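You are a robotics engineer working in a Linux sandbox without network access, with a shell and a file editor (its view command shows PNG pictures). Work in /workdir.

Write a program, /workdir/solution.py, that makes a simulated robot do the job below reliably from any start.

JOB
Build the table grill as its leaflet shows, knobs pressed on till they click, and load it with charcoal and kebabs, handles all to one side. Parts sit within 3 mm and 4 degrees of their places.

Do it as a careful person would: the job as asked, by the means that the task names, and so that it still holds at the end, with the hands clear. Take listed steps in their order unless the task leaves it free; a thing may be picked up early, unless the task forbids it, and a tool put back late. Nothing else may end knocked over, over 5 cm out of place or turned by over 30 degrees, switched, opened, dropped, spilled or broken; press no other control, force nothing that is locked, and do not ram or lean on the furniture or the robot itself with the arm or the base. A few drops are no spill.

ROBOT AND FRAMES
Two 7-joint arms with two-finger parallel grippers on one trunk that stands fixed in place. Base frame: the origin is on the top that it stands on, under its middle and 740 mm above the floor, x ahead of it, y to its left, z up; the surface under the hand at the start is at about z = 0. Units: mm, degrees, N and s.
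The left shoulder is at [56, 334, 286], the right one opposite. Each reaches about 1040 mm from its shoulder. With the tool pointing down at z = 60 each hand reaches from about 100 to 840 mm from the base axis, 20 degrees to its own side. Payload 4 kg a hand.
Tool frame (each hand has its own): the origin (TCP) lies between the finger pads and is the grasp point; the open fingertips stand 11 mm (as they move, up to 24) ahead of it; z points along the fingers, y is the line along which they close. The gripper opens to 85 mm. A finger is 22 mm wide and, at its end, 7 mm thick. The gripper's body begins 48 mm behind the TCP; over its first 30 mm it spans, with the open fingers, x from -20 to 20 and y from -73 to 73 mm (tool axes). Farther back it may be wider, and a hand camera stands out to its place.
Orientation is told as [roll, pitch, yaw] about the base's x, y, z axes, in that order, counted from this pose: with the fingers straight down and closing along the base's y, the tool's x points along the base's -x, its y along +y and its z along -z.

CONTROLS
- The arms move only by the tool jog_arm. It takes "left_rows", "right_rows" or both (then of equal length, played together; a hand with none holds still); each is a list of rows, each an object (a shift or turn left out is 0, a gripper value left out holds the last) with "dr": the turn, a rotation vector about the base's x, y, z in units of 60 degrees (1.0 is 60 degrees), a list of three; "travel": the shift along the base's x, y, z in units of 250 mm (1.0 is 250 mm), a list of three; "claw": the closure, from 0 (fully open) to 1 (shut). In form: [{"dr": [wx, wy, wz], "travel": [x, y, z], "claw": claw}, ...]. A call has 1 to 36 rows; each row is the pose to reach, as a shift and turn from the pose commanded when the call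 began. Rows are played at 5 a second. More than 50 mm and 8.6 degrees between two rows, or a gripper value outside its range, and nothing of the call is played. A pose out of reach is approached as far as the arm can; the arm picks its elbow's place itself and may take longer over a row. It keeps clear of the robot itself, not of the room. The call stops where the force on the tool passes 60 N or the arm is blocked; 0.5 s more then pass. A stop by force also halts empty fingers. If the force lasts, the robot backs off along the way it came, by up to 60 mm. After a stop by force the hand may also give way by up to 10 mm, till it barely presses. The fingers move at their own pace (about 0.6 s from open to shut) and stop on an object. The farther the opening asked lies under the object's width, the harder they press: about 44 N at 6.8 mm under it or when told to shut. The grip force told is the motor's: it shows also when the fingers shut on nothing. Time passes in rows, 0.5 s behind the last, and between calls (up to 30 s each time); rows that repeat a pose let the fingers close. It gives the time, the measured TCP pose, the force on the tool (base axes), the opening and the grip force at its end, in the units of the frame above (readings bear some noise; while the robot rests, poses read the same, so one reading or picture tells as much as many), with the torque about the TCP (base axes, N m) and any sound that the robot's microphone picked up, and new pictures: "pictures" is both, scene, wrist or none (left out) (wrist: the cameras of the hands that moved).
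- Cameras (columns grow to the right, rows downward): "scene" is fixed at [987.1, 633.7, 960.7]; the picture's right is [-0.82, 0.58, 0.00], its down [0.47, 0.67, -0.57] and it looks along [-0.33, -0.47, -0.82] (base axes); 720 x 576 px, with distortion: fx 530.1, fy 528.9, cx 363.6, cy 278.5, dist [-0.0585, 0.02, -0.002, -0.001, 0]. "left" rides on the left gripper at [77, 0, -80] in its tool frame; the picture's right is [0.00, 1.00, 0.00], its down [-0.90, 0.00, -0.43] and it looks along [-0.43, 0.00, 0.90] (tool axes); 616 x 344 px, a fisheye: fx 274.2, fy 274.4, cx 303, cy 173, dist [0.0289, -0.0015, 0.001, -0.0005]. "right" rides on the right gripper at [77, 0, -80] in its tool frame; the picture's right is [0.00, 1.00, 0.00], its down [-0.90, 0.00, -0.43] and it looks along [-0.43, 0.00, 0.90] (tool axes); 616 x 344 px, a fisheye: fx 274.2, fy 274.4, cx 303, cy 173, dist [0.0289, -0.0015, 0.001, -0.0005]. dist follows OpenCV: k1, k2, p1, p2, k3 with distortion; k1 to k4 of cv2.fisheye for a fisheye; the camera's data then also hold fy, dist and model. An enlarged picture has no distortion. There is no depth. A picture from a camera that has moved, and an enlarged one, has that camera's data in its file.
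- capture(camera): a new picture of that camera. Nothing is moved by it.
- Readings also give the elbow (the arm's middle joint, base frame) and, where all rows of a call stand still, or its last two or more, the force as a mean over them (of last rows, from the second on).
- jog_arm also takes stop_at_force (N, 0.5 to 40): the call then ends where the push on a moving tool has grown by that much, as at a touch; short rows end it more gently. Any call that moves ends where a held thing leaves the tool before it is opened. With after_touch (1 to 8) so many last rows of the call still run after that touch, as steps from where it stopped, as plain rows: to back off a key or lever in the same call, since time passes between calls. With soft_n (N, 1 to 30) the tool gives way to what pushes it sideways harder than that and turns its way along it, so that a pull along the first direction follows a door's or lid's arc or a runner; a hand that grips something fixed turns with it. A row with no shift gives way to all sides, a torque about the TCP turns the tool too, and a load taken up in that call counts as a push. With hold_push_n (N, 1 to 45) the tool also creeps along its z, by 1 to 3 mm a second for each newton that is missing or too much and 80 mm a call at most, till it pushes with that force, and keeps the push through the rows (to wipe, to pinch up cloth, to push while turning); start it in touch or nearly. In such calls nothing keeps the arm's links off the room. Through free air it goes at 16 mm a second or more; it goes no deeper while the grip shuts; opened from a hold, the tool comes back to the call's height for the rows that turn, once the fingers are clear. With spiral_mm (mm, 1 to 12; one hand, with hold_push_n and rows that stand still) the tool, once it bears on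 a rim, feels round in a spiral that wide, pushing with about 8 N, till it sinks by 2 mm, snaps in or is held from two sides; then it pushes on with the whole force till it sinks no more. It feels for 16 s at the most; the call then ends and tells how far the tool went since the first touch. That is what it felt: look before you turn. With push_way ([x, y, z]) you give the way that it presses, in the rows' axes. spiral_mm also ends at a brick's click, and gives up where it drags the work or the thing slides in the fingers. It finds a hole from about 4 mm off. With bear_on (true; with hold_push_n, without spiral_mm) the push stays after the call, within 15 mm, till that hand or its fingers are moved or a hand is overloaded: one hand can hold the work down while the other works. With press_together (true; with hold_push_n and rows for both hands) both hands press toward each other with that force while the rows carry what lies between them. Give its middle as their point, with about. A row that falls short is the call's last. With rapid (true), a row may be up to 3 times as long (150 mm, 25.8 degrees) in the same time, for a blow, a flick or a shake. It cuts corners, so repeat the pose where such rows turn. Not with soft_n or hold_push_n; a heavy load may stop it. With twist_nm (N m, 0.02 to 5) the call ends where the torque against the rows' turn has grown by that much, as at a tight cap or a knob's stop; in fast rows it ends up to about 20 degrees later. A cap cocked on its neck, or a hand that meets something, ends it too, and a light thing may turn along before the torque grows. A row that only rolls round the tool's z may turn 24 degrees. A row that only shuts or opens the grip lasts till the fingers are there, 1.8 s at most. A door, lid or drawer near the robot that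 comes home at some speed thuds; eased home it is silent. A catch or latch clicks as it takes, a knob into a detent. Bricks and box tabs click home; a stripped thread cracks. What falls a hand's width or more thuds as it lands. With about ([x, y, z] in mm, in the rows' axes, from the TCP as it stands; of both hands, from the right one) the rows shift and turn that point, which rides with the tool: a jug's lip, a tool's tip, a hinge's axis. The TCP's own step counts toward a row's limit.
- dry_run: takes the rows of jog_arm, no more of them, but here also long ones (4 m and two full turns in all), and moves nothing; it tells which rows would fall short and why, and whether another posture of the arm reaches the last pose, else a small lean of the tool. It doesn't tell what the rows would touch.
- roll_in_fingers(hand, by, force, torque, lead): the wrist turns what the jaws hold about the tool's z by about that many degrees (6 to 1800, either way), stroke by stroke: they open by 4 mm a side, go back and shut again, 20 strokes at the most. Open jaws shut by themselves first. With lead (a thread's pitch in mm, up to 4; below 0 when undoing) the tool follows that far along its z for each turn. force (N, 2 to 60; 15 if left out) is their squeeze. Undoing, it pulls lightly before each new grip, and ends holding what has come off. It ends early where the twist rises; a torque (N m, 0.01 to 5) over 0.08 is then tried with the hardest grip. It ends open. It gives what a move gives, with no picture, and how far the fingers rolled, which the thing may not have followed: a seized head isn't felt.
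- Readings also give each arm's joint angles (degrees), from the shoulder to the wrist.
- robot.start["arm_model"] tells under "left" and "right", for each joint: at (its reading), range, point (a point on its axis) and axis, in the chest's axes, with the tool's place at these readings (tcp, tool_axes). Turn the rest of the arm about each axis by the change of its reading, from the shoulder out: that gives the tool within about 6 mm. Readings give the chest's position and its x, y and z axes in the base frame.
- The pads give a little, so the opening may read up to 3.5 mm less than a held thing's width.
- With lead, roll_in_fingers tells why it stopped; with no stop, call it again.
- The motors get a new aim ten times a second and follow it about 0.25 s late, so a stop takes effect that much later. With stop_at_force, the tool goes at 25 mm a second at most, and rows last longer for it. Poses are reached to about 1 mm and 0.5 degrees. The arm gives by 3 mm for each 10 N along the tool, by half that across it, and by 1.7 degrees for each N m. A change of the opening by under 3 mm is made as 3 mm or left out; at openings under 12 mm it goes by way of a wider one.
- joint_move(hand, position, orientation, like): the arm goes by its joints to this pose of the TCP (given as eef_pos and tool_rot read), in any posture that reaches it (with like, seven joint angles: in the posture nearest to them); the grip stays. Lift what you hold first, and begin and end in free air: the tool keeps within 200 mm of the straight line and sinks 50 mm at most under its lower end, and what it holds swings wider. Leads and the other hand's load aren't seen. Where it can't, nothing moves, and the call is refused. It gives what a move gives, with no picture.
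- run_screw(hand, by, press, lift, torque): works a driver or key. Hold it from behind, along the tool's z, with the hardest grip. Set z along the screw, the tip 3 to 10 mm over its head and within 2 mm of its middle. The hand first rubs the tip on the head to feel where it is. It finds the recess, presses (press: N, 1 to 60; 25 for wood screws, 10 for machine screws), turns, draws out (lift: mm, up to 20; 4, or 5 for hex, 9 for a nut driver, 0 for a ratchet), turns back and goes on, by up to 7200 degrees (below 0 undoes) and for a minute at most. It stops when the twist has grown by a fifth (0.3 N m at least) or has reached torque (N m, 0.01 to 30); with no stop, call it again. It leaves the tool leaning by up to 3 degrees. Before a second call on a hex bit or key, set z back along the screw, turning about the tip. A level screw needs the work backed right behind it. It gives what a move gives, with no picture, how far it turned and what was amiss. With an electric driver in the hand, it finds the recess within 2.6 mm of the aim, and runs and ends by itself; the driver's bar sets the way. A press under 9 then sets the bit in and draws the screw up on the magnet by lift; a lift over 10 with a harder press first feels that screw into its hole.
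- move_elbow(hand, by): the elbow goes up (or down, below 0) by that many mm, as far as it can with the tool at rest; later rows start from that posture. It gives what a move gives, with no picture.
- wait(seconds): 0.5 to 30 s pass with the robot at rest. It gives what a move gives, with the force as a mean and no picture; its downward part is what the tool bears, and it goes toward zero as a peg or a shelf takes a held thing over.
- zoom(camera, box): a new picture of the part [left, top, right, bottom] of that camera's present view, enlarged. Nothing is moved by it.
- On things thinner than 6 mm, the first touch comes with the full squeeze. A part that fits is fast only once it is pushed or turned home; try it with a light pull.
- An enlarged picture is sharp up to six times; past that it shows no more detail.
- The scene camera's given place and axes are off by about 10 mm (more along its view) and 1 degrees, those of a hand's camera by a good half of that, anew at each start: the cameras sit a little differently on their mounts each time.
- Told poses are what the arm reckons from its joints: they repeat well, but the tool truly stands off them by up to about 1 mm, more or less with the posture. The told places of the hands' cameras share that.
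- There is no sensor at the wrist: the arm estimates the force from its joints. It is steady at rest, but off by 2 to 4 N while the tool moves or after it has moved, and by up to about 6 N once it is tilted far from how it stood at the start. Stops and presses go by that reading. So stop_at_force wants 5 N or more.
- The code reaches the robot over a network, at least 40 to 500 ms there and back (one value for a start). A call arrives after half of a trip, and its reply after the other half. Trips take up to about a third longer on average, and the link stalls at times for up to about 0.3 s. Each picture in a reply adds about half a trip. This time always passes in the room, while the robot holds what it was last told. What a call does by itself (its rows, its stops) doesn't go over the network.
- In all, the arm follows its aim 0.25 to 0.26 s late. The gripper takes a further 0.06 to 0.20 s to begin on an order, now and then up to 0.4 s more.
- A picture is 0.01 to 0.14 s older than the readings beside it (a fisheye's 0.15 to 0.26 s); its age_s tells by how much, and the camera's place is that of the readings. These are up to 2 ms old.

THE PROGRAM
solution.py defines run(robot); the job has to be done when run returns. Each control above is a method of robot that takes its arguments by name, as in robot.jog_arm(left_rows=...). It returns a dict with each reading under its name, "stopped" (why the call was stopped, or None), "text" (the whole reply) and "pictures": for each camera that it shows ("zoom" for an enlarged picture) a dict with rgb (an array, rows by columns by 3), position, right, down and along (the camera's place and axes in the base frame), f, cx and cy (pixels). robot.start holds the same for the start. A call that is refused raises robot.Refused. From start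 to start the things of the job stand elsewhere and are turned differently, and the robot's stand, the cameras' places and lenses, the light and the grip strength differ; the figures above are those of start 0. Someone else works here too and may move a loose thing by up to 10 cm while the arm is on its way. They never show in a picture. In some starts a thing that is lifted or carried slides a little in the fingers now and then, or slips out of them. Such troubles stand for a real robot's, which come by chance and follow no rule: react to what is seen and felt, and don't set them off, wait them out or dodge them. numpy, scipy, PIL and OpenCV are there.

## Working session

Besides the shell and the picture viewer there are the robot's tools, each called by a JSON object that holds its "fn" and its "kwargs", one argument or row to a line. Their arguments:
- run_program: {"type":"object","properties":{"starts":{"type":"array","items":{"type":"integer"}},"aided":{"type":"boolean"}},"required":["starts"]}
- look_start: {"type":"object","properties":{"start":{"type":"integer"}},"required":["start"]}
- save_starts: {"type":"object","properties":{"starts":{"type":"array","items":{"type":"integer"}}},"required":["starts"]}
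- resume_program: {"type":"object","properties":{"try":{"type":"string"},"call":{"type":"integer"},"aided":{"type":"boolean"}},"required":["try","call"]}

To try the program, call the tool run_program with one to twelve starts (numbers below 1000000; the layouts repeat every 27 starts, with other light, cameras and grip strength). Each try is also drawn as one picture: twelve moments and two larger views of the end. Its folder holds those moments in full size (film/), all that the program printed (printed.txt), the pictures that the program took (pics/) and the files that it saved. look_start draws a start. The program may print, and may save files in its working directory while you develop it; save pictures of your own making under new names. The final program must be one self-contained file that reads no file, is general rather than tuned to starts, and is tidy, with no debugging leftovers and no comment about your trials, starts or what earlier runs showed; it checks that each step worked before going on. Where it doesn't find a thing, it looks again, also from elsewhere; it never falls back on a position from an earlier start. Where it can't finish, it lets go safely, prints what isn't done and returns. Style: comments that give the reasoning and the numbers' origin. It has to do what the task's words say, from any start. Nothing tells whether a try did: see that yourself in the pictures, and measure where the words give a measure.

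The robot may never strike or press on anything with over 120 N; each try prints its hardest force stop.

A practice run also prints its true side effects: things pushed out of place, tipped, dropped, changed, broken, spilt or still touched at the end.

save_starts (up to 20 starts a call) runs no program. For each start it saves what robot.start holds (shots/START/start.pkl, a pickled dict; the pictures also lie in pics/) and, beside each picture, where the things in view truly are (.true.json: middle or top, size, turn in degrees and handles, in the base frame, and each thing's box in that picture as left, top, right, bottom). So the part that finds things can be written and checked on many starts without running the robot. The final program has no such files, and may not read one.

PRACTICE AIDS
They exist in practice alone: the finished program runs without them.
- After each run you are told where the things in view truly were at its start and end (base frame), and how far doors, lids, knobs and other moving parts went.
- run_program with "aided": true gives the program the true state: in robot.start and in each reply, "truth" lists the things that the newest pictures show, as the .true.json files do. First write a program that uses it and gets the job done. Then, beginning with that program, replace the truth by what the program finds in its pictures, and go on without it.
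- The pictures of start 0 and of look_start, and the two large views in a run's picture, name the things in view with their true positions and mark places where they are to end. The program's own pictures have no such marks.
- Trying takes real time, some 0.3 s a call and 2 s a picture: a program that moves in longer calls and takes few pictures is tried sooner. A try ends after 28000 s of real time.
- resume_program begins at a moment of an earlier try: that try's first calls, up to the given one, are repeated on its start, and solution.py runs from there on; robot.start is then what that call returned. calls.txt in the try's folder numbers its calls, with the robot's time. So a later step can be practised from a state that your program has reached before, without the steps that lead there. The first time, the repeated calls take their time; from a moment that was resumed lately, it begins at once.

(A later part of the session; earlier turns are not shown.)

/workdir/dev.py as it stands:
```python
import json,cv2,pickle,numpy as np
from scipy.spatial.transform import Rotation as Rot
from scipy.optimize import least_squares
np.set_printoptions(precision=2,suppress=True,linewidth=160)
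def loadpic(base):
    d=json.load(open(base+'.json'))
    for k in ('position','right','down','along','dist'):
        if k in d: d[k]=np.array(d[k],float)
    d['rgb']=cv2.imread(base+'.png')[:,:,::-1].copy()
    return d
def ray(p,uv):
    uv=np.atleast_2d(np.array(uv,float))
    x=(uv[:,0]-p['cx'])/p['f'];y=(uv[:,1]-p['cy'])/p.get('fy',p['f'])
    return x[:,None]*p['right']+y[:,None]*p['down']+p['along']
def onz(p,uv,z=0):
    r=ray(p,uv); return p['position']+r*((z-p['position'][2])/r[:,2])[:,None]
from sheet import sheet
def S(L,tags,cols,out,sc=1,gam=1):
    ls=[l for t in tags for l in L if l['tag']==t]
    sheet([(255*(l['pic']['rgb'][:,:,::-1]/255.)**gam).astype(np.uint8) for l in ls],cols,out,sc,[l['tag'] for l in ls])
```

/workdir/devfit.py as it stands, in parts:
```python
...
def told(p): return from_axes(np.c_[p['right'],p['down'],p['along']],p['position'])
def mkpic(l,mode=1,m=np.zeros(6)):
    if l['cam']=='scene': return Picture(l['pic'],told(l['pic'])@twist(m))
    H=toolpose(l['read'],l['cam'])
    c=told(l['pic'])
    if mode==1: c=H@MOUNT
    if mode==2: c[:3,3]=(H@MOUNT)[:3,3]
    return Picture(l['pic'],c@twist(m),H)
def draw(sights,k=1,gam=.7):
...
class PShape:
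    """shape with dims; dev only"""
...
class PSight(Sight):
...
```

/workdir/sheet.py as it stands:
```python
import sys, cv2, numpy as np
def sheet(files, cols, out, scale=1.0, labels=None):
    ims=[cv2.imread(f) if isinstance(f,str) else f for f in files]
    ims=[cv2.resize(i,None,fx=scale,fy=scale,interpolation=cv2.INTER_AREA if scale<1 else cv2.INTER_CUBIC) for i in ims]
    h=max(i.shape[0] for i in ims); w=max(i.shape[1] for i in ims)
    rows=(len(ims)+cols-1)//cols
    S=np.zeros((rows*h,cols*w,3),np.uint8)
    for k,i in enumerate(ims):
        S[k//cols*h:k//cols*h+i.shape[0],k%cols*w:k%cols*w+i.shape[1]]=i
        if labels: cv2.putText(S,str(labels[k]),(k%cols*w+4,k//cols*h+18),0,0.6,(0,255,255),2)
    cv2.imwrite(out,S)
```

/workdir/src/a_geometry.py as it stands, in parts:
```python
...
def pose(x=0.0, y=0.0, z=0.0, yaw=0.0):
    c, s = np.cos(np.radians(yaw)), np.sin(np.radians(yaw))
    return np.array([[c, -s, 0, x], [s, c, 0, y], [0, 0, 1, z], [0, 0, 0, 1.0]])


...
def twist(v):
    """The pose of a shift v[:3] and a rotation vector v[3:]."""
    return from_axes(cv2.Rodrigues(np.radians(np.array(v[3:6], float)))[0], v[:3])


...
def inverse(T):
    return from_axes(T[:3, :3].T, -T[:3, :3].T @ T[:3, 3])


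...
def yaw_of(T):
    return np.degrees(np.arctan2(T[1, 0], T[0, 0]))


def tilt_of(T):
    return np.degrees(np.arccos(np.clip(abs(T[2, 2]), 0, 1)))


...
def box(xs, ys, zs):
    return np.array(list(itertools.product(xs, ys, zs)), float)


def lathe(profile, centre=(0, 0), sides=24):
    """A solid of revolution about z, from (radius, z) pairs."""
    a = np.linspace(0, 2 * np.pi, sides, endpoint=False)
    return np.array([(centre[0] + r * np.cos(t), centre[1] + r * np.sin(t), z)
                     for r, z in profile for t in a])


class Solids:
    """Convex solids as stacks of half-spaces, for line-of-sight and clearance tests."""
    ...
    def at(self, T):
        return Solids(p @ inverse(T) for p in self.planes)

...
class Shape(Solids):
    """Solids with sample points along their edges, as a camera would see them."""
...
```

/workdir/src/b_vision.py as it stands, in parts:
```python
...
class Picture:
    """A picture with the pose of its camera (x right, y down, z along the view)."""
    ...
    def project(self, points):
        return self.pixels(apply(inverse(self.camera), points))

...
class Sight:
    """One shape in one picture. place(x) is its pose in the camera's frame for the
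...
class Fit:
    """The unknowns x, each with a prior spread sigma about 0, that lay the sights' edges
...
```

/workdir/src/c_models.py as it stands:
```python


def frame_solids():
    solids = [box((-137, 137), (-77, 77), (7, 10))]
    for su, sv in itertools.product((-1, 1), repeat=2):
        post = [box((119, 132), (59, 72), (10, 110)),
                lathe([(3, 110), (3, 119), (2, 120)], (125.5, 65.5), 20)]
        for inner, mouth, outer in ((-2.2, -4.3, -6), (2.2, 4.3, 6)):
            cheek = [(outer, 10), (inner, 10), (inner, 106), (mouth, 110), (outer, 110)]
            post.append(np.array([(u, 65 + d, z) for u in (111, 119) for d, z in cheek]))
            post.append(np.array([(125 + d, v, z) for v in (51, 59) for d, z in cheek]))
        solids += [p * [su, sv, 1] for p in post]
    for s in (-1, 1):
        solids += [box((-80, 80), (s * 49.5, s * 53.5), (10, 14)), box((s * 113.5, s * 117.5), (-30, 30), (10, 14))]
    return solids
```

View /workdir/view/s1.png

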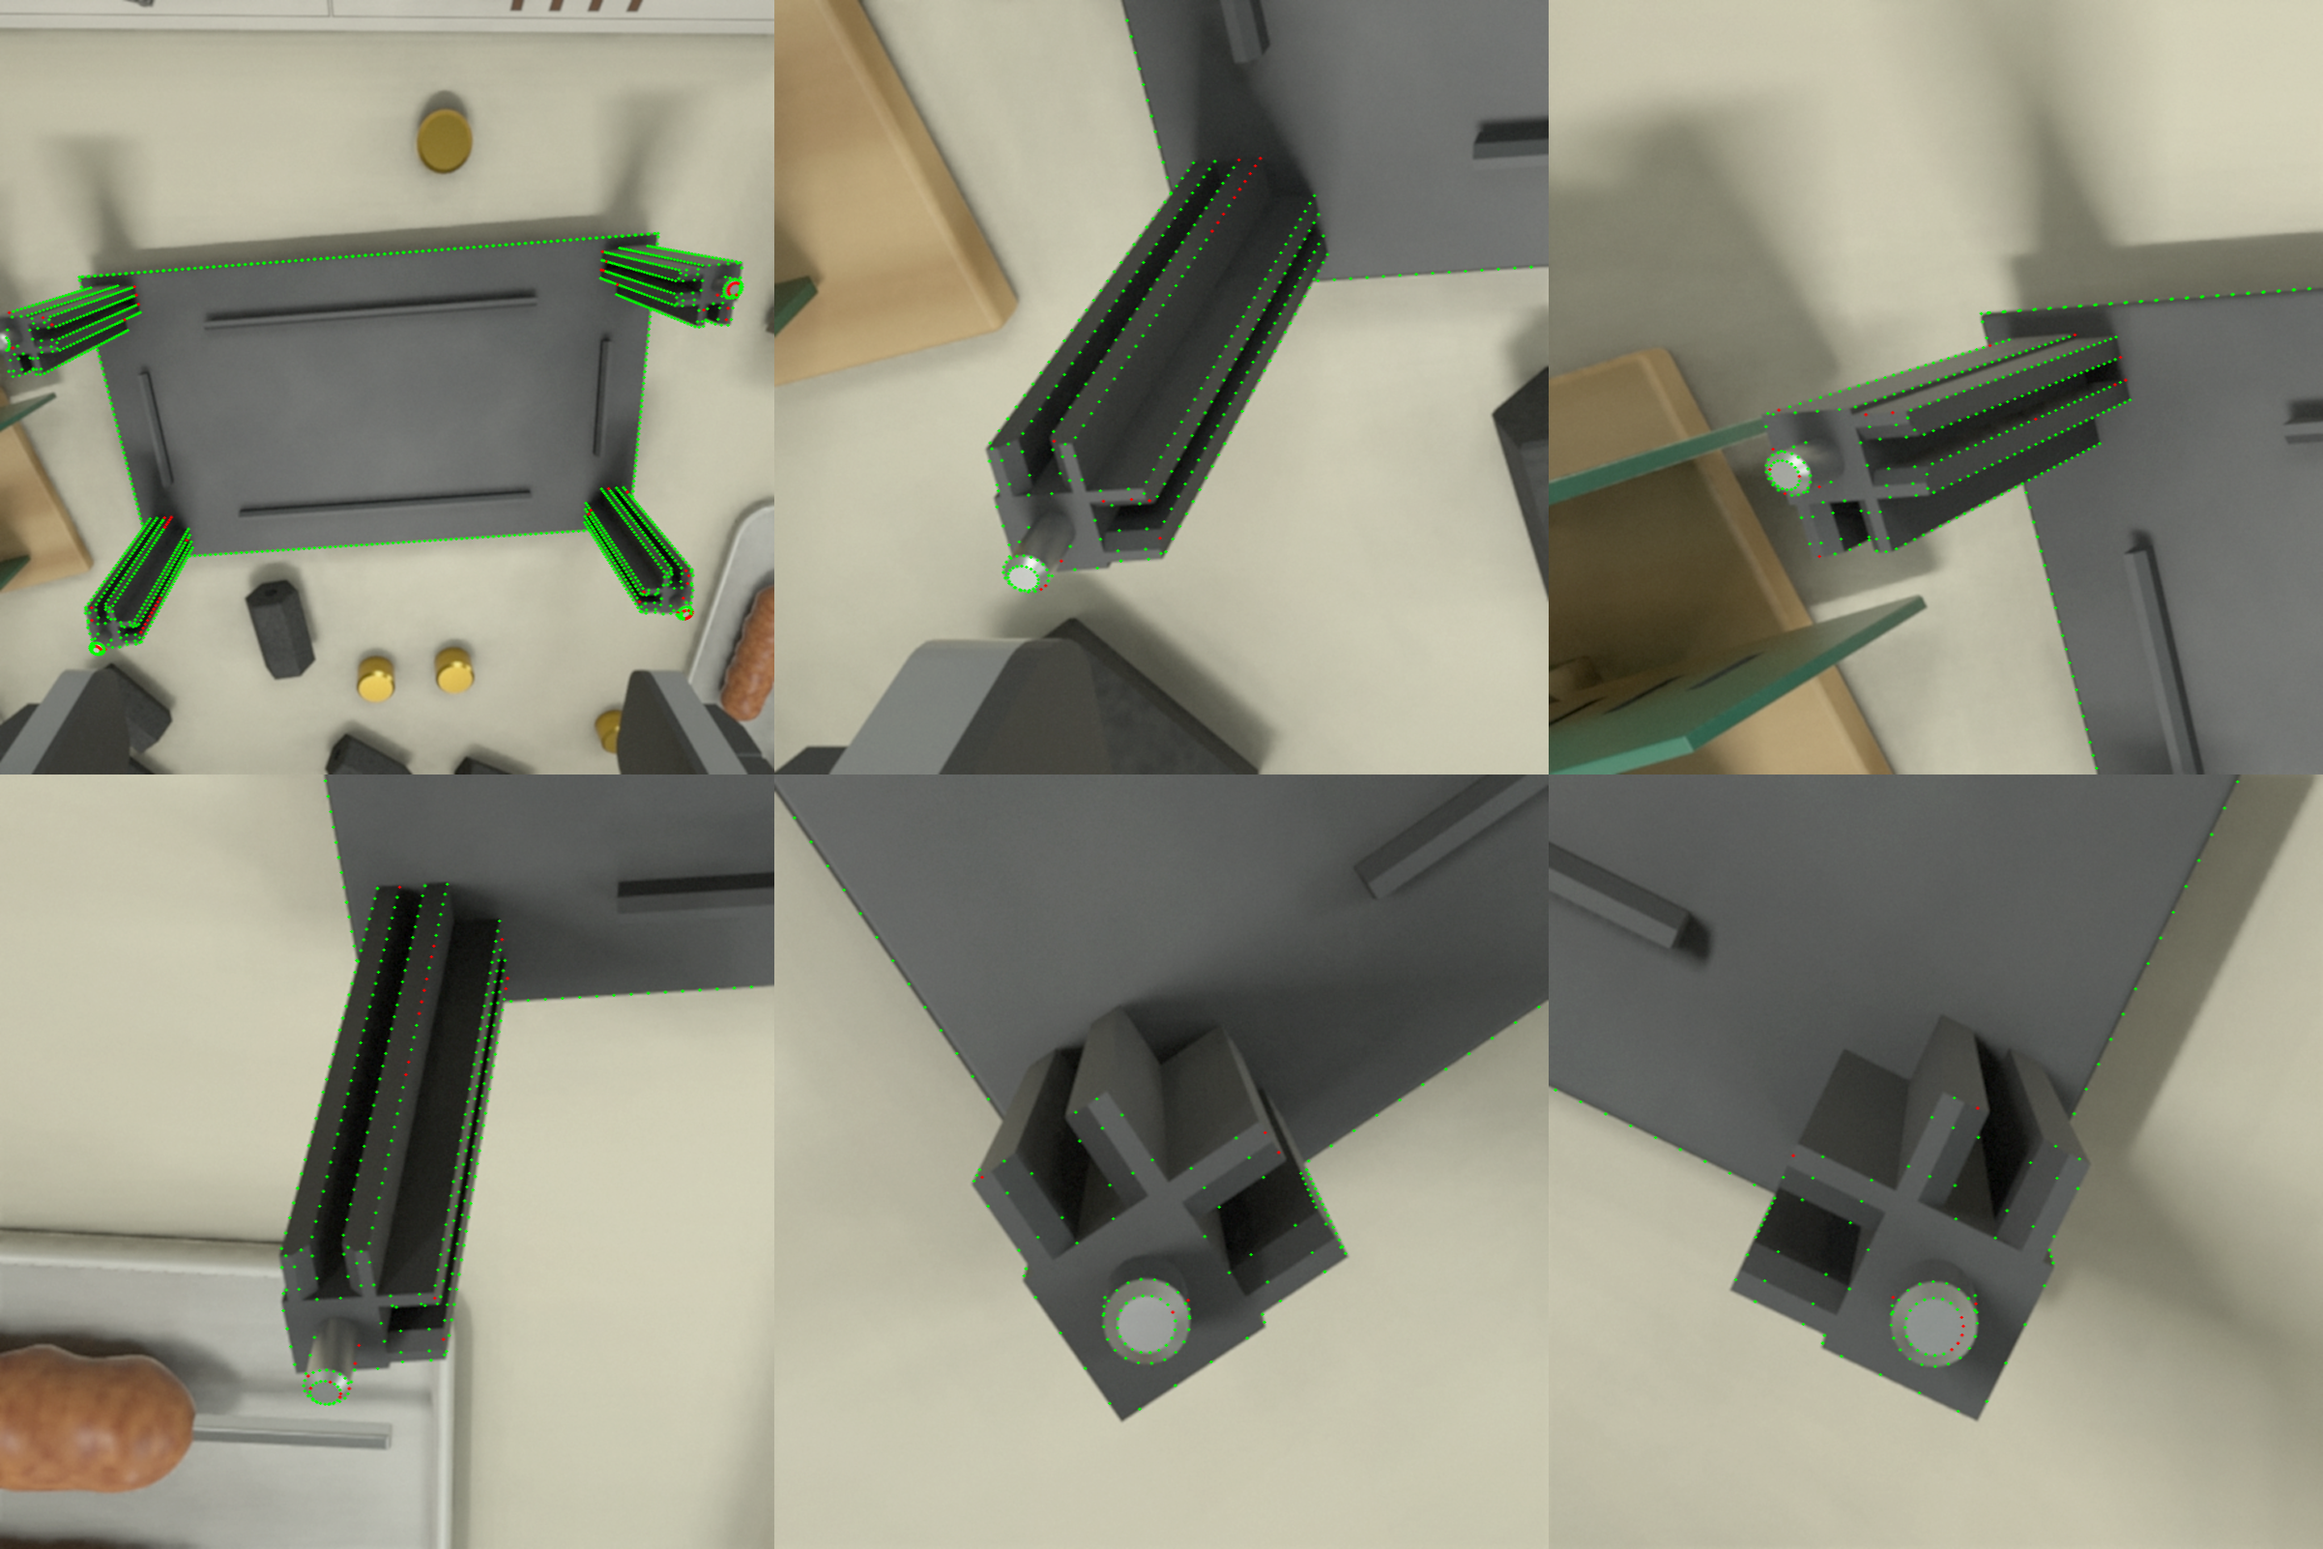

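```bash
cd /workdir; cat >> devfit.py <<'E'
def fitdims(ls,fn,dims,T,m,sig,fixed=(),mode=0,step=2,iters=4,dsig=.7,jit=0,intool=False,msig=np.zeros(6),screens=None,keep=None):
    dims=dict(dims);m=np.array(m,float);grp={}
    for l in ls: grp.setdefault(l['read']['t'],len(grp))
    k0=12+6*len(grp)
    for it in range(iters):
        ps=PShape(fn,dims,step,keep);pics=[mkpic(l,mode,m) for l in ls]
        sg=np.array([0 if k in fixed or it==0 else dsig for k in dims])
        def place(x,p,g): return inverse(p.camera@twist(x[:6])@twist(x[12+6*g:18+6*g]))@(p.hand_pose if intool else np.eye(4))@T@twist(x[6:12])
        f=Fit([PSight(p,ps,lambda x,p=p,g=grp[l['read']['t']]:place(x,p,g),k0,screens.at(inverse(p.camera)) if screens else Solids()) for p,l in zip(pics,ls)],np.r_[msig,np.array(sig)*(1 if it==0 else .3),np.array([.3,.3,.3,.05,.05,.05]*len(grp))*jit,sg],tries=1500 if it==0 else 1,most_reach=60 if it==0 else 10)
        T=T@twist(f.x[6:12]);m=m+f.x[:6]
        for k,d in zip(dims,f.x[k0:]):dims[k]+=d
    print(T[:3,3],round(yaw_of(T),2),round(tilt_of(T),2),'sup %.2f'%f.support,{k:round(float(v),2) for k,v in dims.items()},m if np.any(msig) else '')
    f.T,f.m,f.dims,f.jit=T,m,dims,f.x[12:k0].reshape(-1,6)
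    return f
E
cat > t3.py <<'E'
from devfit import *
L=pickle.load(open('runs/005_start0/log.pkl','rb'))
G=lambda *t:[l for l in L if l['tag'] in t]
m=[0.99,-3.55,3.,0.1,0.45,-0.19];F=pose(523.35,98.79,0,94.32)
def rails(pz,rl,rv,rw,rh,ru,rs):
    o=[box((-137,137),(-77,77),(pz-2,pz))]
    for s in (-1, 1):
        o += [box((-rl, rl), (s * rv, s * (rv+rw)), (pz, pz+rh)), box((s * ru, s * (ru+rw)), (-rs, rs), (pz, pz+rh))]
    return o
ls=[l for l in L if l['kind']=='zoom' and l['tag'].startswith(('frame','post'))]
f=fitdims(ls,rails,dict(pz=17.5,rl=80,rv=49.5,rw=3,rh=4,ru=113.5,rs=30),F,m,[.1,.1,0,0,0,.1],('pz',),jit=1)
ims=[draw(f.sights)[5]]
def grate(U,V,w,h,h0,sl,sw,pitch):
    o=[box((-U,U),(s*V,s*(V-w)),(h0,h)) for s in(-1,1)]+[box((s*U,s*(U-w)),(-V+w,V-w),(h0,h)) for s in(-1,1)]
    return o+[box((k*pitch-sw,k*pitch+sw),(-V+w,V-w),(sl-2,sl)) for k in np.arange(19)-9]
f=fitdims(G('grate0z','grate0e','grate90z','grate90e'),grate,dict(U=112,V=48,w=3,h=26,h0=5,sl=8,sw=3.5,pitch=11.4),pose(460,417,0,78),m,[2,2,0,0,0,1],jit=1);d=draw(f.sights);ims+=[d[1],d[3]]
def knob(r,h,c): return [lathe([(r,0),(r,h-c),(r-c,h)],sides=40)]
from dev import onz
p=mkpic(G('knob')[0],0,m);pp=dict(G('knob')[0]['pic']);pp['position']=p.camera[:3,3];pp['right'],pp['down'],pp['along']=p.camera[:3,:3].T
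K=onz(pp,[(213,383),(528,346)],18);print(K)
f=fitdims(G('knob','frame0z','frame90z','frame270z'),knob,dict(r=12,h=18,c=1.6),pose(*K[0,:2]),m,[2,2,0,0,0,0],jit=1);ims+=draw(f.sights)[-1:]
def briq(r,l,h,c): return [np.array([(x*k,y,h/2+z*k) for y,k in((-l,1-c/r),(-l+c,1),(l-c,1),(l,1-c/r)) for x,z in((r,0),(r/2,h/2),(-r/2,h/2),(-r,0),(-r/2,-h/2),(r/2,-h/2))])]
f=fitdims(G('briqz','frame0z','frame90z','frame180z','frame270z'),briq,dict(r=16.5,l=27,h=28.6,c=1),pose(662,40,0,-80),m,[2,2,0,0,0,1],jit=1);ims+=draw(f.sights)[-1:]
def keb(h0,h1,hw,hh,t,sw): return [box((-hw,hw),(h0,h1),(-hh,hh)),box((-sw,sw),(h1,t),(-1,1))]
f=fitdims(G('kebz','kebh','kebt'),keb,dict(h0=-107,h1=-62,hw=7,hh=5,t=107,sw=2),pose(702,393,16,86),m,[2,2,2,2,0,1],jit=0);ims+=draw(f.sights)[1:2]
sheet(ims,3,'view/s1.png')
E
python3 t3.py
```

```text
[523.39  98.69   0.  ] 94.31 0.0 sup 0.82 {'pz': 17.5, 'rl': 80.52, 'rv': 50.4, 'rw': 3.04, 'rh': 2.66, 'ru': 114.2, 'rs': 30.28} 
[458.61 411.     0.  ] 77.88 0.0 sup 0.90 {'U': 109.61, 'V': 48.31, 'w': 2.79, 'h': 24.01, 'h0': 5.4, 'sl': 9.7, 'sw': 3.24, 'pitch': 10.99} 
[[705.31  98.06  18.  ]
 [698.29 148.73  18.  ]]
[705.03  97.52   0.  ] 0.0 0.0 sup 0.99 {'r': 12.47, 'h': 18.06, 'c': 1.85} 
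[662.05  39.13   0.  ] -80.14 0.0 sup 1.00 {'r': 16.41, 'l': 26.89, 'h': 28.54, 'c': 0.77} 
[702.74 392.16  14.17] 86.33 1.68 sup 0.60 {'h0': -107.2, 'h1': -62.12, 'hw': 6.98, 'hh': 4.52, 't': 107.1, 'sw': 1.49} 
```

View /workdir/view/s1.png

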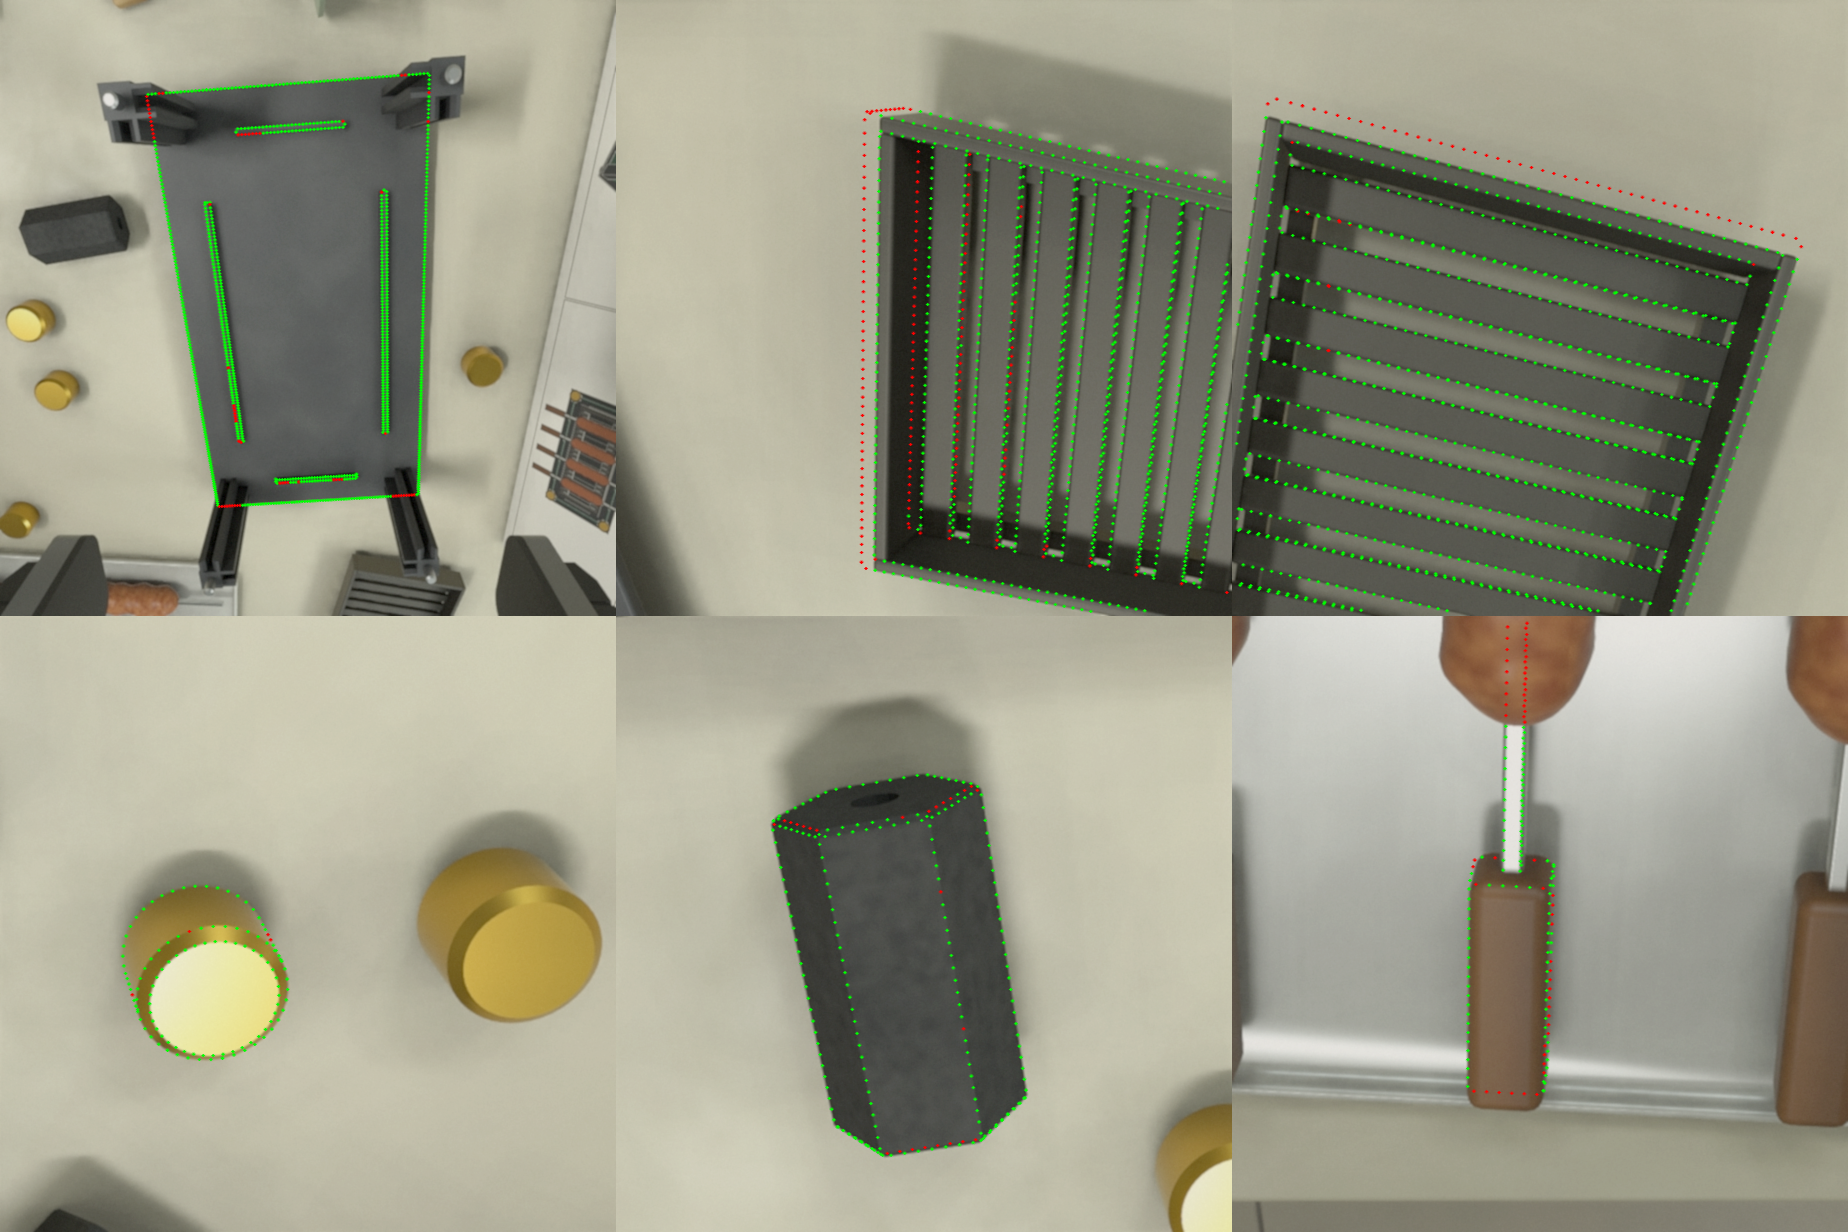

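```bash
cd /workdir; cat > t4.py <<'E'
from devfit import *
L=pickle.load(open('runs/005_start0/log.pkl','rb'))
G=lambda *t:[l for l in L if l['tag'] in t]
m=[0.99,-3.55,3.,0.1,0.45,-0.19];F=pose(523.35,98.79,0,94.32)
ims=[]
def grate(U,V,w,h,h0,sl,sw,pitch):
    o=[box((-U,U),(s*V,s*(V-w)),(h0,h)) for s in(-1,1)]+[box((s*U,s*(U-w)),(-V+w,V-w),(h0,h)) for s in(-1,1)]
    return o+[box((k*pitch-sw,k*pitch+sw),(-V+w,V-w),(sl-2,sl)) for k in np.arange(20)-9.5]
f=fitdims(G('grate0z','grate0e','grate90z','grate90e'),grate,dict(U=112,V=48,w=3,h=26,h0=5,sl=9,sw=3.25,pitch=11),pose(459.7,416.4,0,78),m,[1,1,0,0,0,.5],jit=1);d=draw(f.sights);ims+=[d[1],d[3]]
def pads(g,t,w,tip,base,r):
    prof=[(-w,base),(w,base)]+[(s*(w-r+r*np.cos(a)),tip-r+r*np.sin(a)) for s in(-1,1) for a in np.linspace(0,np.pi/2,7)]
    return [np.array([(x,s*y,z) for x,z in prof for y in(g/2,g/2+t)]) for s in(-1,1)]
for tag,g,tip in(('claw0z',85,11),('claw0.3z',59.3,19.3),('claw0.6z',34.3,23.2),('claw0.8z',17.2,24.3),('claw1.0z',0.5,24.2)):
    f=fitdims(G(tag),pads,dict(g=g,t=6.5,w=11,tip=tip,base=tip-37.5,r=4),np.eye(4),m,[.01,.5,.01,0,0,0],('w',),mode=1,intool=True,step=1,keep=lambda P,T:(P[:,0]>0)|(np.abs(P[:,1])<g/2+1),dsig=1.5)
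    if tag in('claw0z','claw0.8z'): ims+=[draw(f.sights,2)[0][450:1066,0:616] if tag=='claw0z' else draw(f.sights,2)[0][450:1066,300:916]]
def wall(L,T,H,nx,nw,nb,nd):
    xs=[-L]+[v for k in (-1.5,-.5,.5,1.5) for v in(k*nx,k*nx)]+[L]
    o=[box((-L,L),(-T,T),(0,H-nd))]
    for i in range(5):
        a,b=xs[2*i],xs[2*i+1]
        a0,a1=(a,a) if i==0 else (a+nb,a+nw); b0,b1=(b,b) if i==4 else (b-nb,b-nw)
        o.append(np.array([(x,y,z) for y in(-T,T) for x,z in((a0,H-nd),(b0,H-nd),(a1,H),(b1,H))]))
    return o
# right camera mount from the four walls
W=Shape(wall(117.5,1.5,90,50,7,3,7),3);Sh=Shape([box((-58,58),(-1.5,1.5),(0,90))],3)
P0=[(W,pose(547,-181,10,106)),(W,pose(507,-192,10,106)),(Sh,pose(628,-158,10,106)),(Sh,pose(588,-170,10,106))]
pics=[mkpic(l,0) for l in G('rack0z','rack-80z')]
S_=[Sight(p,s,lambda x,p=p,T=T,k=k:inverse(p.camera@twist(x[:6]))@T@twist(x[6+6*k:12+6*k]),sum((s2.at(inverse(p.camera)@T2) for s2,T2 in P0 if T2 is not T),Solids())) for p in pics for k,(s,T) in enumerate(P0)]
f=Fit(S_,[3,3,3,.4,.4,.4]+[.5,.5,0,.3,0,.3]*4,tries=10000);print(f.x,f.support);mr=f.x[:6]
f=fitdims(G('rack0z','rack-80z'),wall,dict(L=117.5,T=1.5,H=90,nx=50,nw=7,nb=3,nd=7),P0[1][1]@twist(f.x[12:18]),mr,[.5,.5,0,.3,0,.3],('H',),dsig=1.5,step=1);ims+=draw(f.sights,2)[0][200:816,616:],
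def pan(U,V,h,w,r,b):
    o=[box((-U+r,U-r),(s*V,s*(V-w)),(2,h)) for s in(-1,1)]+[box((s*U,s*(U-w)),(-V+r,V-r),(2,h)) for s in(-1,1)]
    return o+[box((-U+r,U-r),(-V+r,V-r),(0,b))]
f=fitdims(G('panz'),pan,dict(U=112,V=48,h=20,w=1.5,r=6,b=2),pose(761,-270,0,88),mr,[1,1,0,0,0,.5],('h','r','b'),keep=lambda P,T:P[:,2]>19);ims+=draw(f.sights,2)[0][350:966,616:],
sheet(ims,3,'view/s1.png')
E
python3 t4.py
```

```text
[459.64 416.28   0.  ] 77.88 0.0 sup 0.96 {'U': 112.11, 'V': 48.14, 'w': 2.75, 'h': 24.8, 'h0': 5.89, 'sl': 10.59, 'sw': 3.21, 'pitch': 10.97} 
[ 0.   -0.09  0.  ] 0.0 0.0 sup 0.98 {'g': 85.53, 't': 6.64, 'w': 11.0, 'tip': 11.73, 'base': -25.53, 'r': 4.87} 
[ 0.  -0.1  0. ] 0.0 0.0 sup 0.91 {'g': 59.55, 't': 6.62, 'w': 11.0, 'tip': 19.77, 'base': -17.33, 'r': 4.88} 
[ 0.   -0.12  0.  ] 0.0 0.0 sup 0.91 {'g': 34.55, 't': 6.62, 'w': 11.0, 'tip': 23.65, 'base': -13.27, 'r': 4.62} 
[ 0.   -0.13  0.  ] 0.0 0.0 sup 0.90 {'g': 17.5, 't': 6.65, 'w': 11.0, 'tip': 23.89, 'base': -12.2, 'r': 2.93} 
[-0.   -0.04  0.  ] 0.0 0.0 sup 0.82 {'g': -0.22, 't': 5.84, 'w': 11.0, 'tip': 24.27, 'base': -12.57, 'r': 3.96} 
[-3.26  0.33 -8.79 -0.56 -0.66 -0.18 -0.27 -0.94  0.    0.14 -0.   -0.04 -0.66 -0.21  0.    0.21 -0.   -0.   -0.42 -1.37  0.   -0.05 -0.   -0.03 -0.04 -0.84
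  0.    0.06 -0.   -0.03] 0.9411764705882353
[ 507.51 -193.     10.  ] 106.0 0.22 sup 0.97 {'L': 117.9, 'T': 1.44, 'H': 90.0, 'nx': 50.25, 'nw': 8.02, 'nb': 2.96, 'nd': 11.88} 
[ 762.22 -270.14    0.  ] 88.11 0.0 sup 0.97 {'U': 112.2, 'V': 47.74, 'h': 20.0, 'w': 1.61, 'r': 6.0, 'b': 2.0} 
```

View /workdir/view/s1.png

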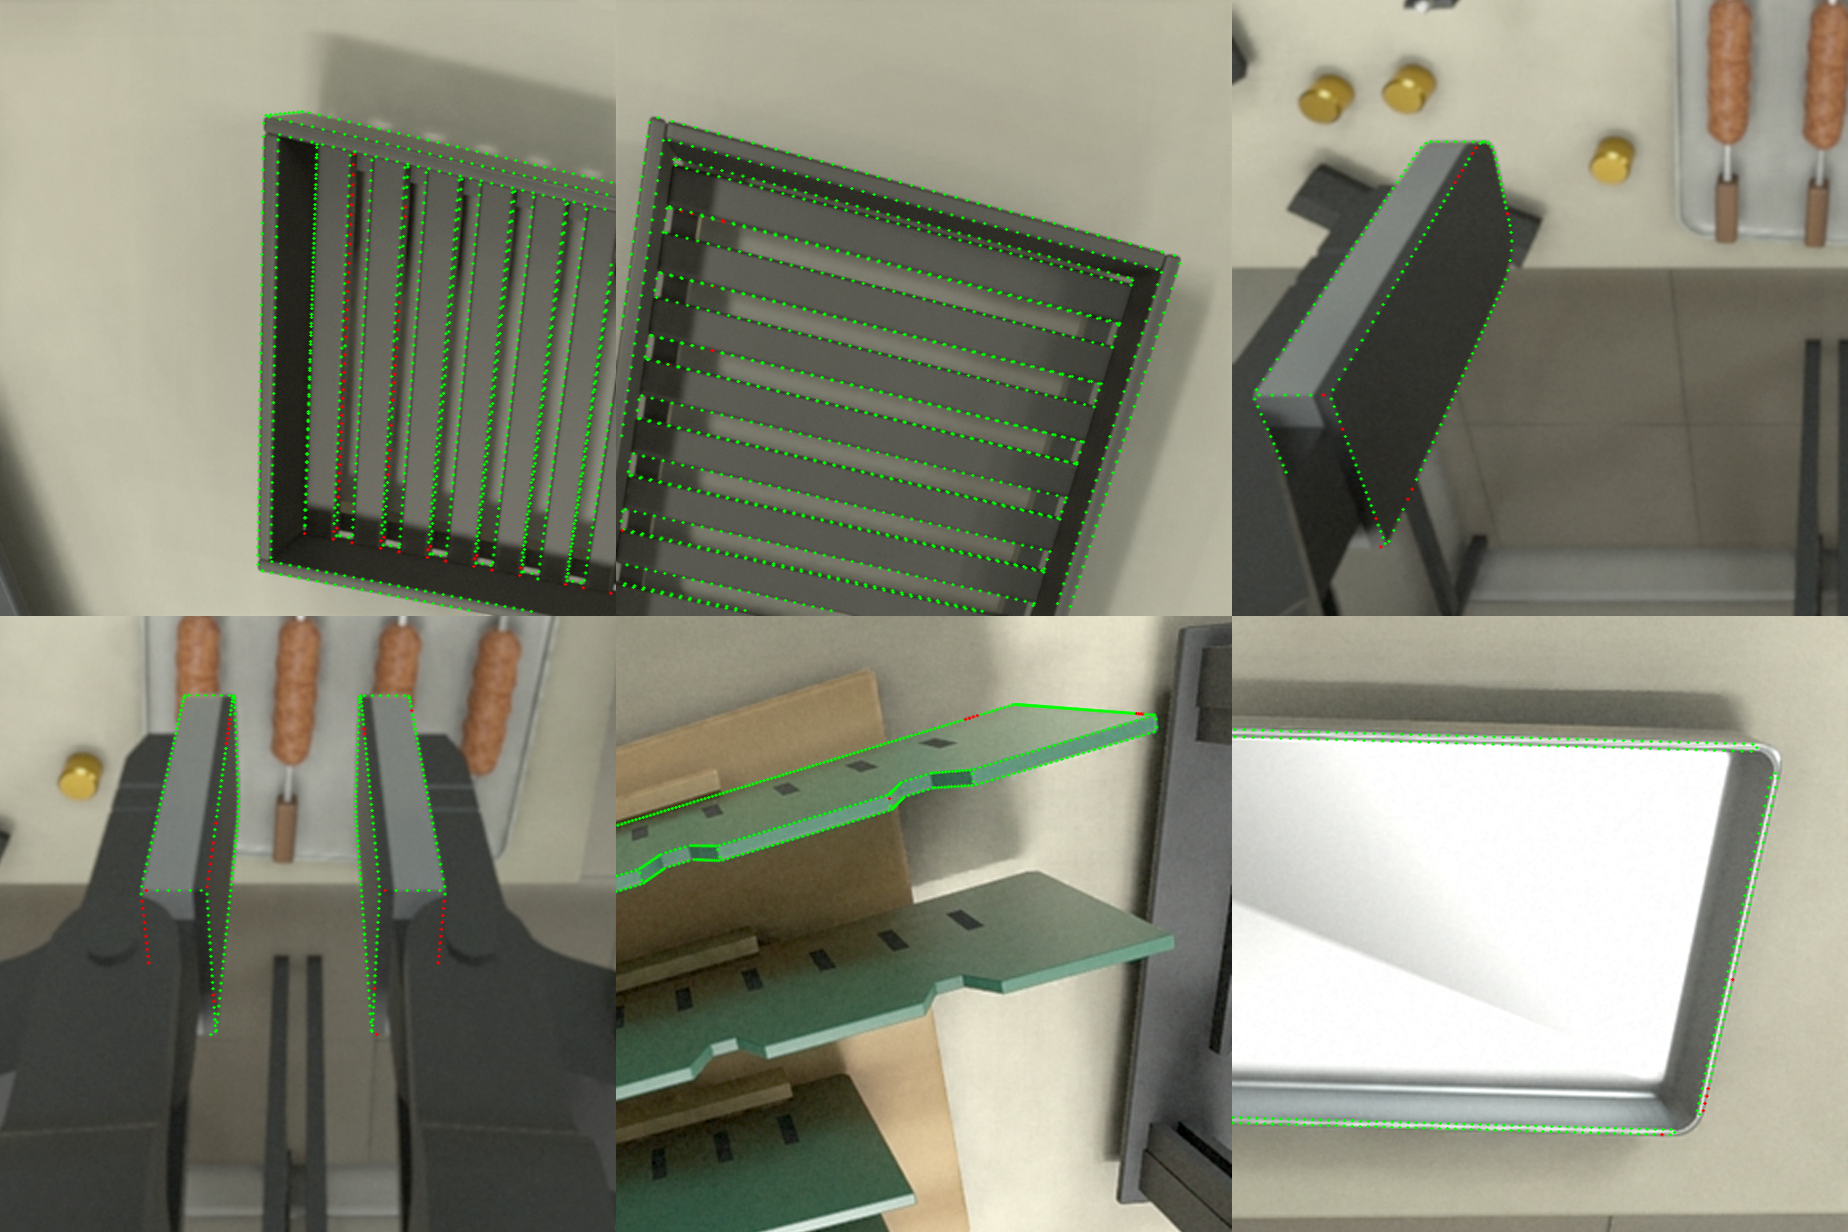

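```bash
cd /workdir; cat > t5.py <<'E'
from devfit import *
L=pickle.load(open('runs/005_start0/log.pkl','rb'))
D={l['tag']:l for l in L}
im=D['above']['pic']['rgb']
hsv=cv2.cvtColor(im,cv2.COLOR_RGB2HSV)
n,lab,st,c=cv2.connectedComponentsWithStats(((hsv[...,0]>15)&(hsv[...,0]<26)&(hsv[...,1]>130)&(hsv[...,2]>90)).astype(np.uint8))
K=np.array([c[i] for i in range(1,n) if st[i,4]>300 and 200<c[i][1]<450]);K=K[np.argsort(K[:,0]+K[:,1]*3)];print(K)
k=5
dst=np.array([(-125,-65),(125,-65),(-125,65),(125,65)])*k+[150*k,135*k]
H=cv2.getPerspectiveTransform(K.astype(np.float32),dst.astype(np.float32))
o=cv2.warpPerspective((255*(im[:,:,::-1]/255.)**.6).astype(np.uint8),H,(300*k,235*k),flags=cv2.INTER_CUBIC)
g=o.copy()
for u in range(-140,141,10):
    cv2.line(g,((u+150)*k,0),((u+150)*k,2000),(0,255,255),1);cv2.putText(o,str(u),((u+150)*k-12,15),0,.45,(0,0,255),1)
for v in range(-130,100,10):
    cv2.line(g,(0,(v+135)*k),(2000,(v+135)*k),(0,255,255),1);cv2.putText(o,str(v),(0,(v+135)*k),0,.45,(0,0,255),1)
cv2.imwrite('view/s1.png',cv2.addWeighted(o,.8,g,.2,0))
E
python3 t5.py
```

```text
[[147.15 239.69]
 [482.37 242.43]
 [133.97 404.55]
 [476.01 407.05]]
```

View /workdir/view/s1.png

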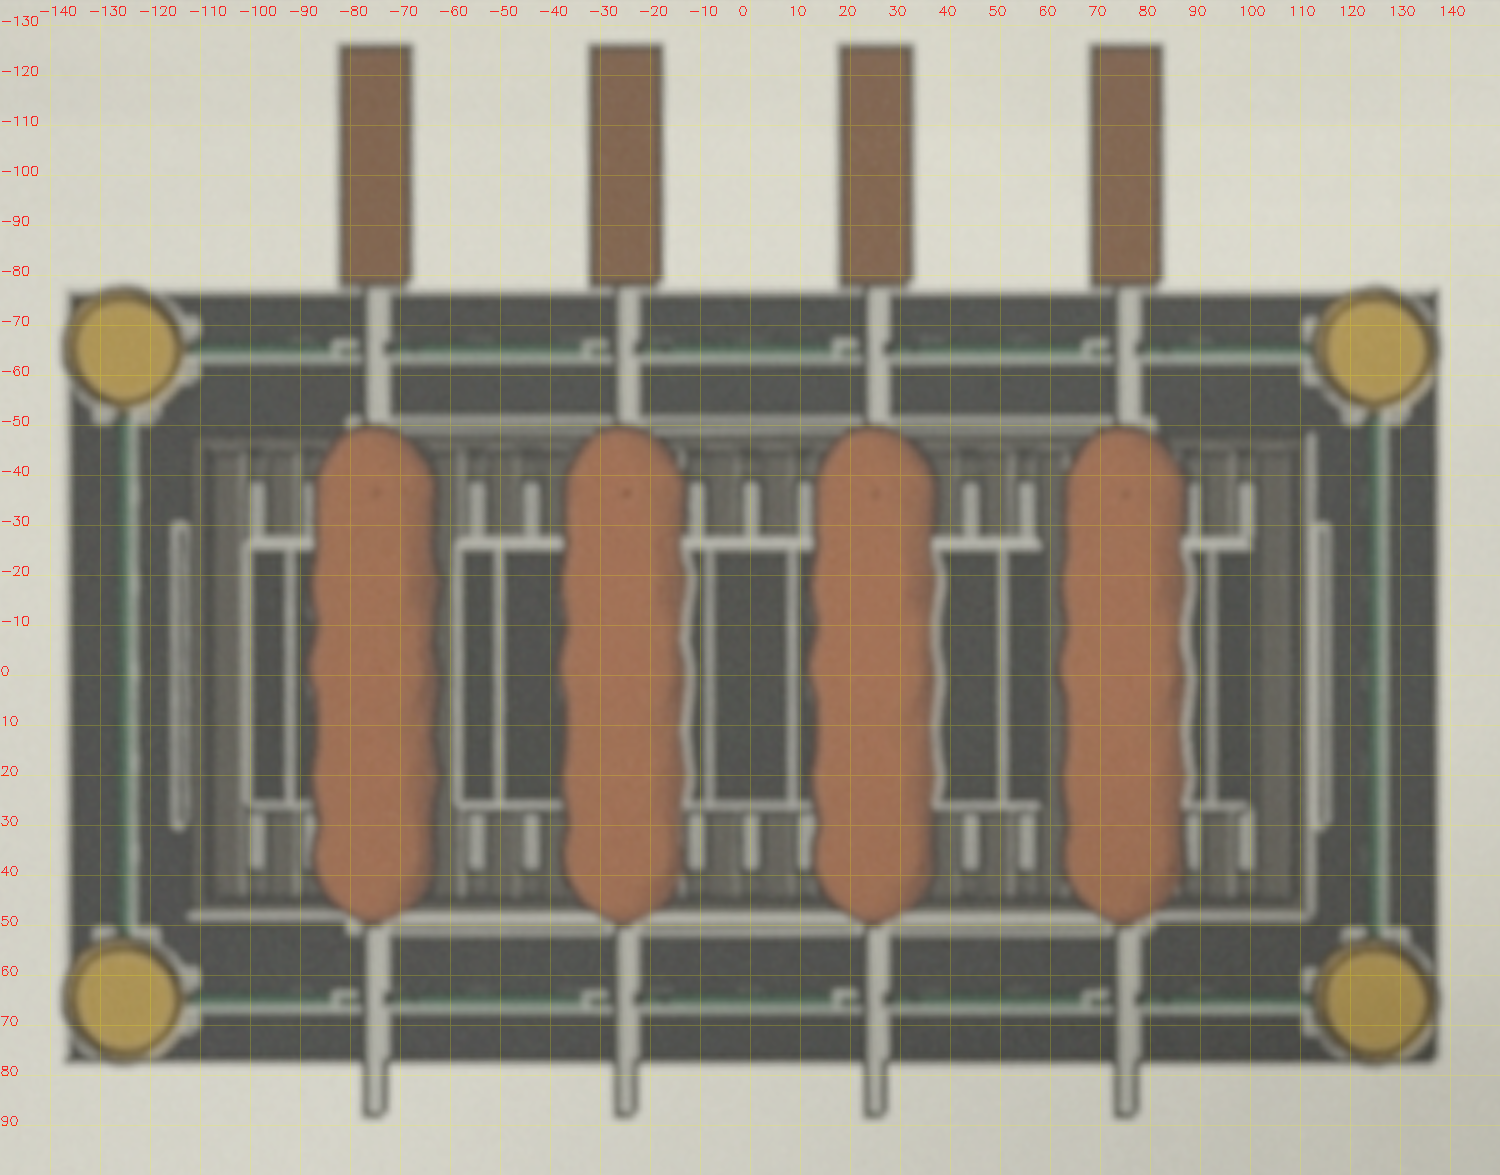

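```bash
cd /workdir; cat > t6.py <<'E'
from devfit import *
ims=[];lab=[]
for s in (0,3,4,7,8,13,15,19,22,23,24,26):
    st=pickle.load(open(f'shots/{s}/start.pkl','rb'))
    p=Picture(st['pictures']['scene'],told(st['pictures']['scene']))
    im=p.rgb[:,:,::-1].copy()
    def poly(P,c):
        P=np.array(P,float);Q=np.vstack([np.linspace(a,b,20) for a,b in zip(P,np.roll(P,-1,0))])
        cv2.polylines(im,[p.project(Q).round().astype(np.int32)],True,c,1)
    poly([(347,-129,0),(347,289,0),(196,289,257),(196,-129,257)],(0,0,255))
    poly([(150,-430,0),(850,-430,0),(850,580,0),(150,580,0)],(255,0,0))
    poly([(150,-450,-740),(1500,-450,-740)],(255,0,255))
    ims.append(im);lab.append(s)
sheet(ims,4,'view/s1.png',.68,lab)
E
python3 t6.py
```

```text
(no output)
```

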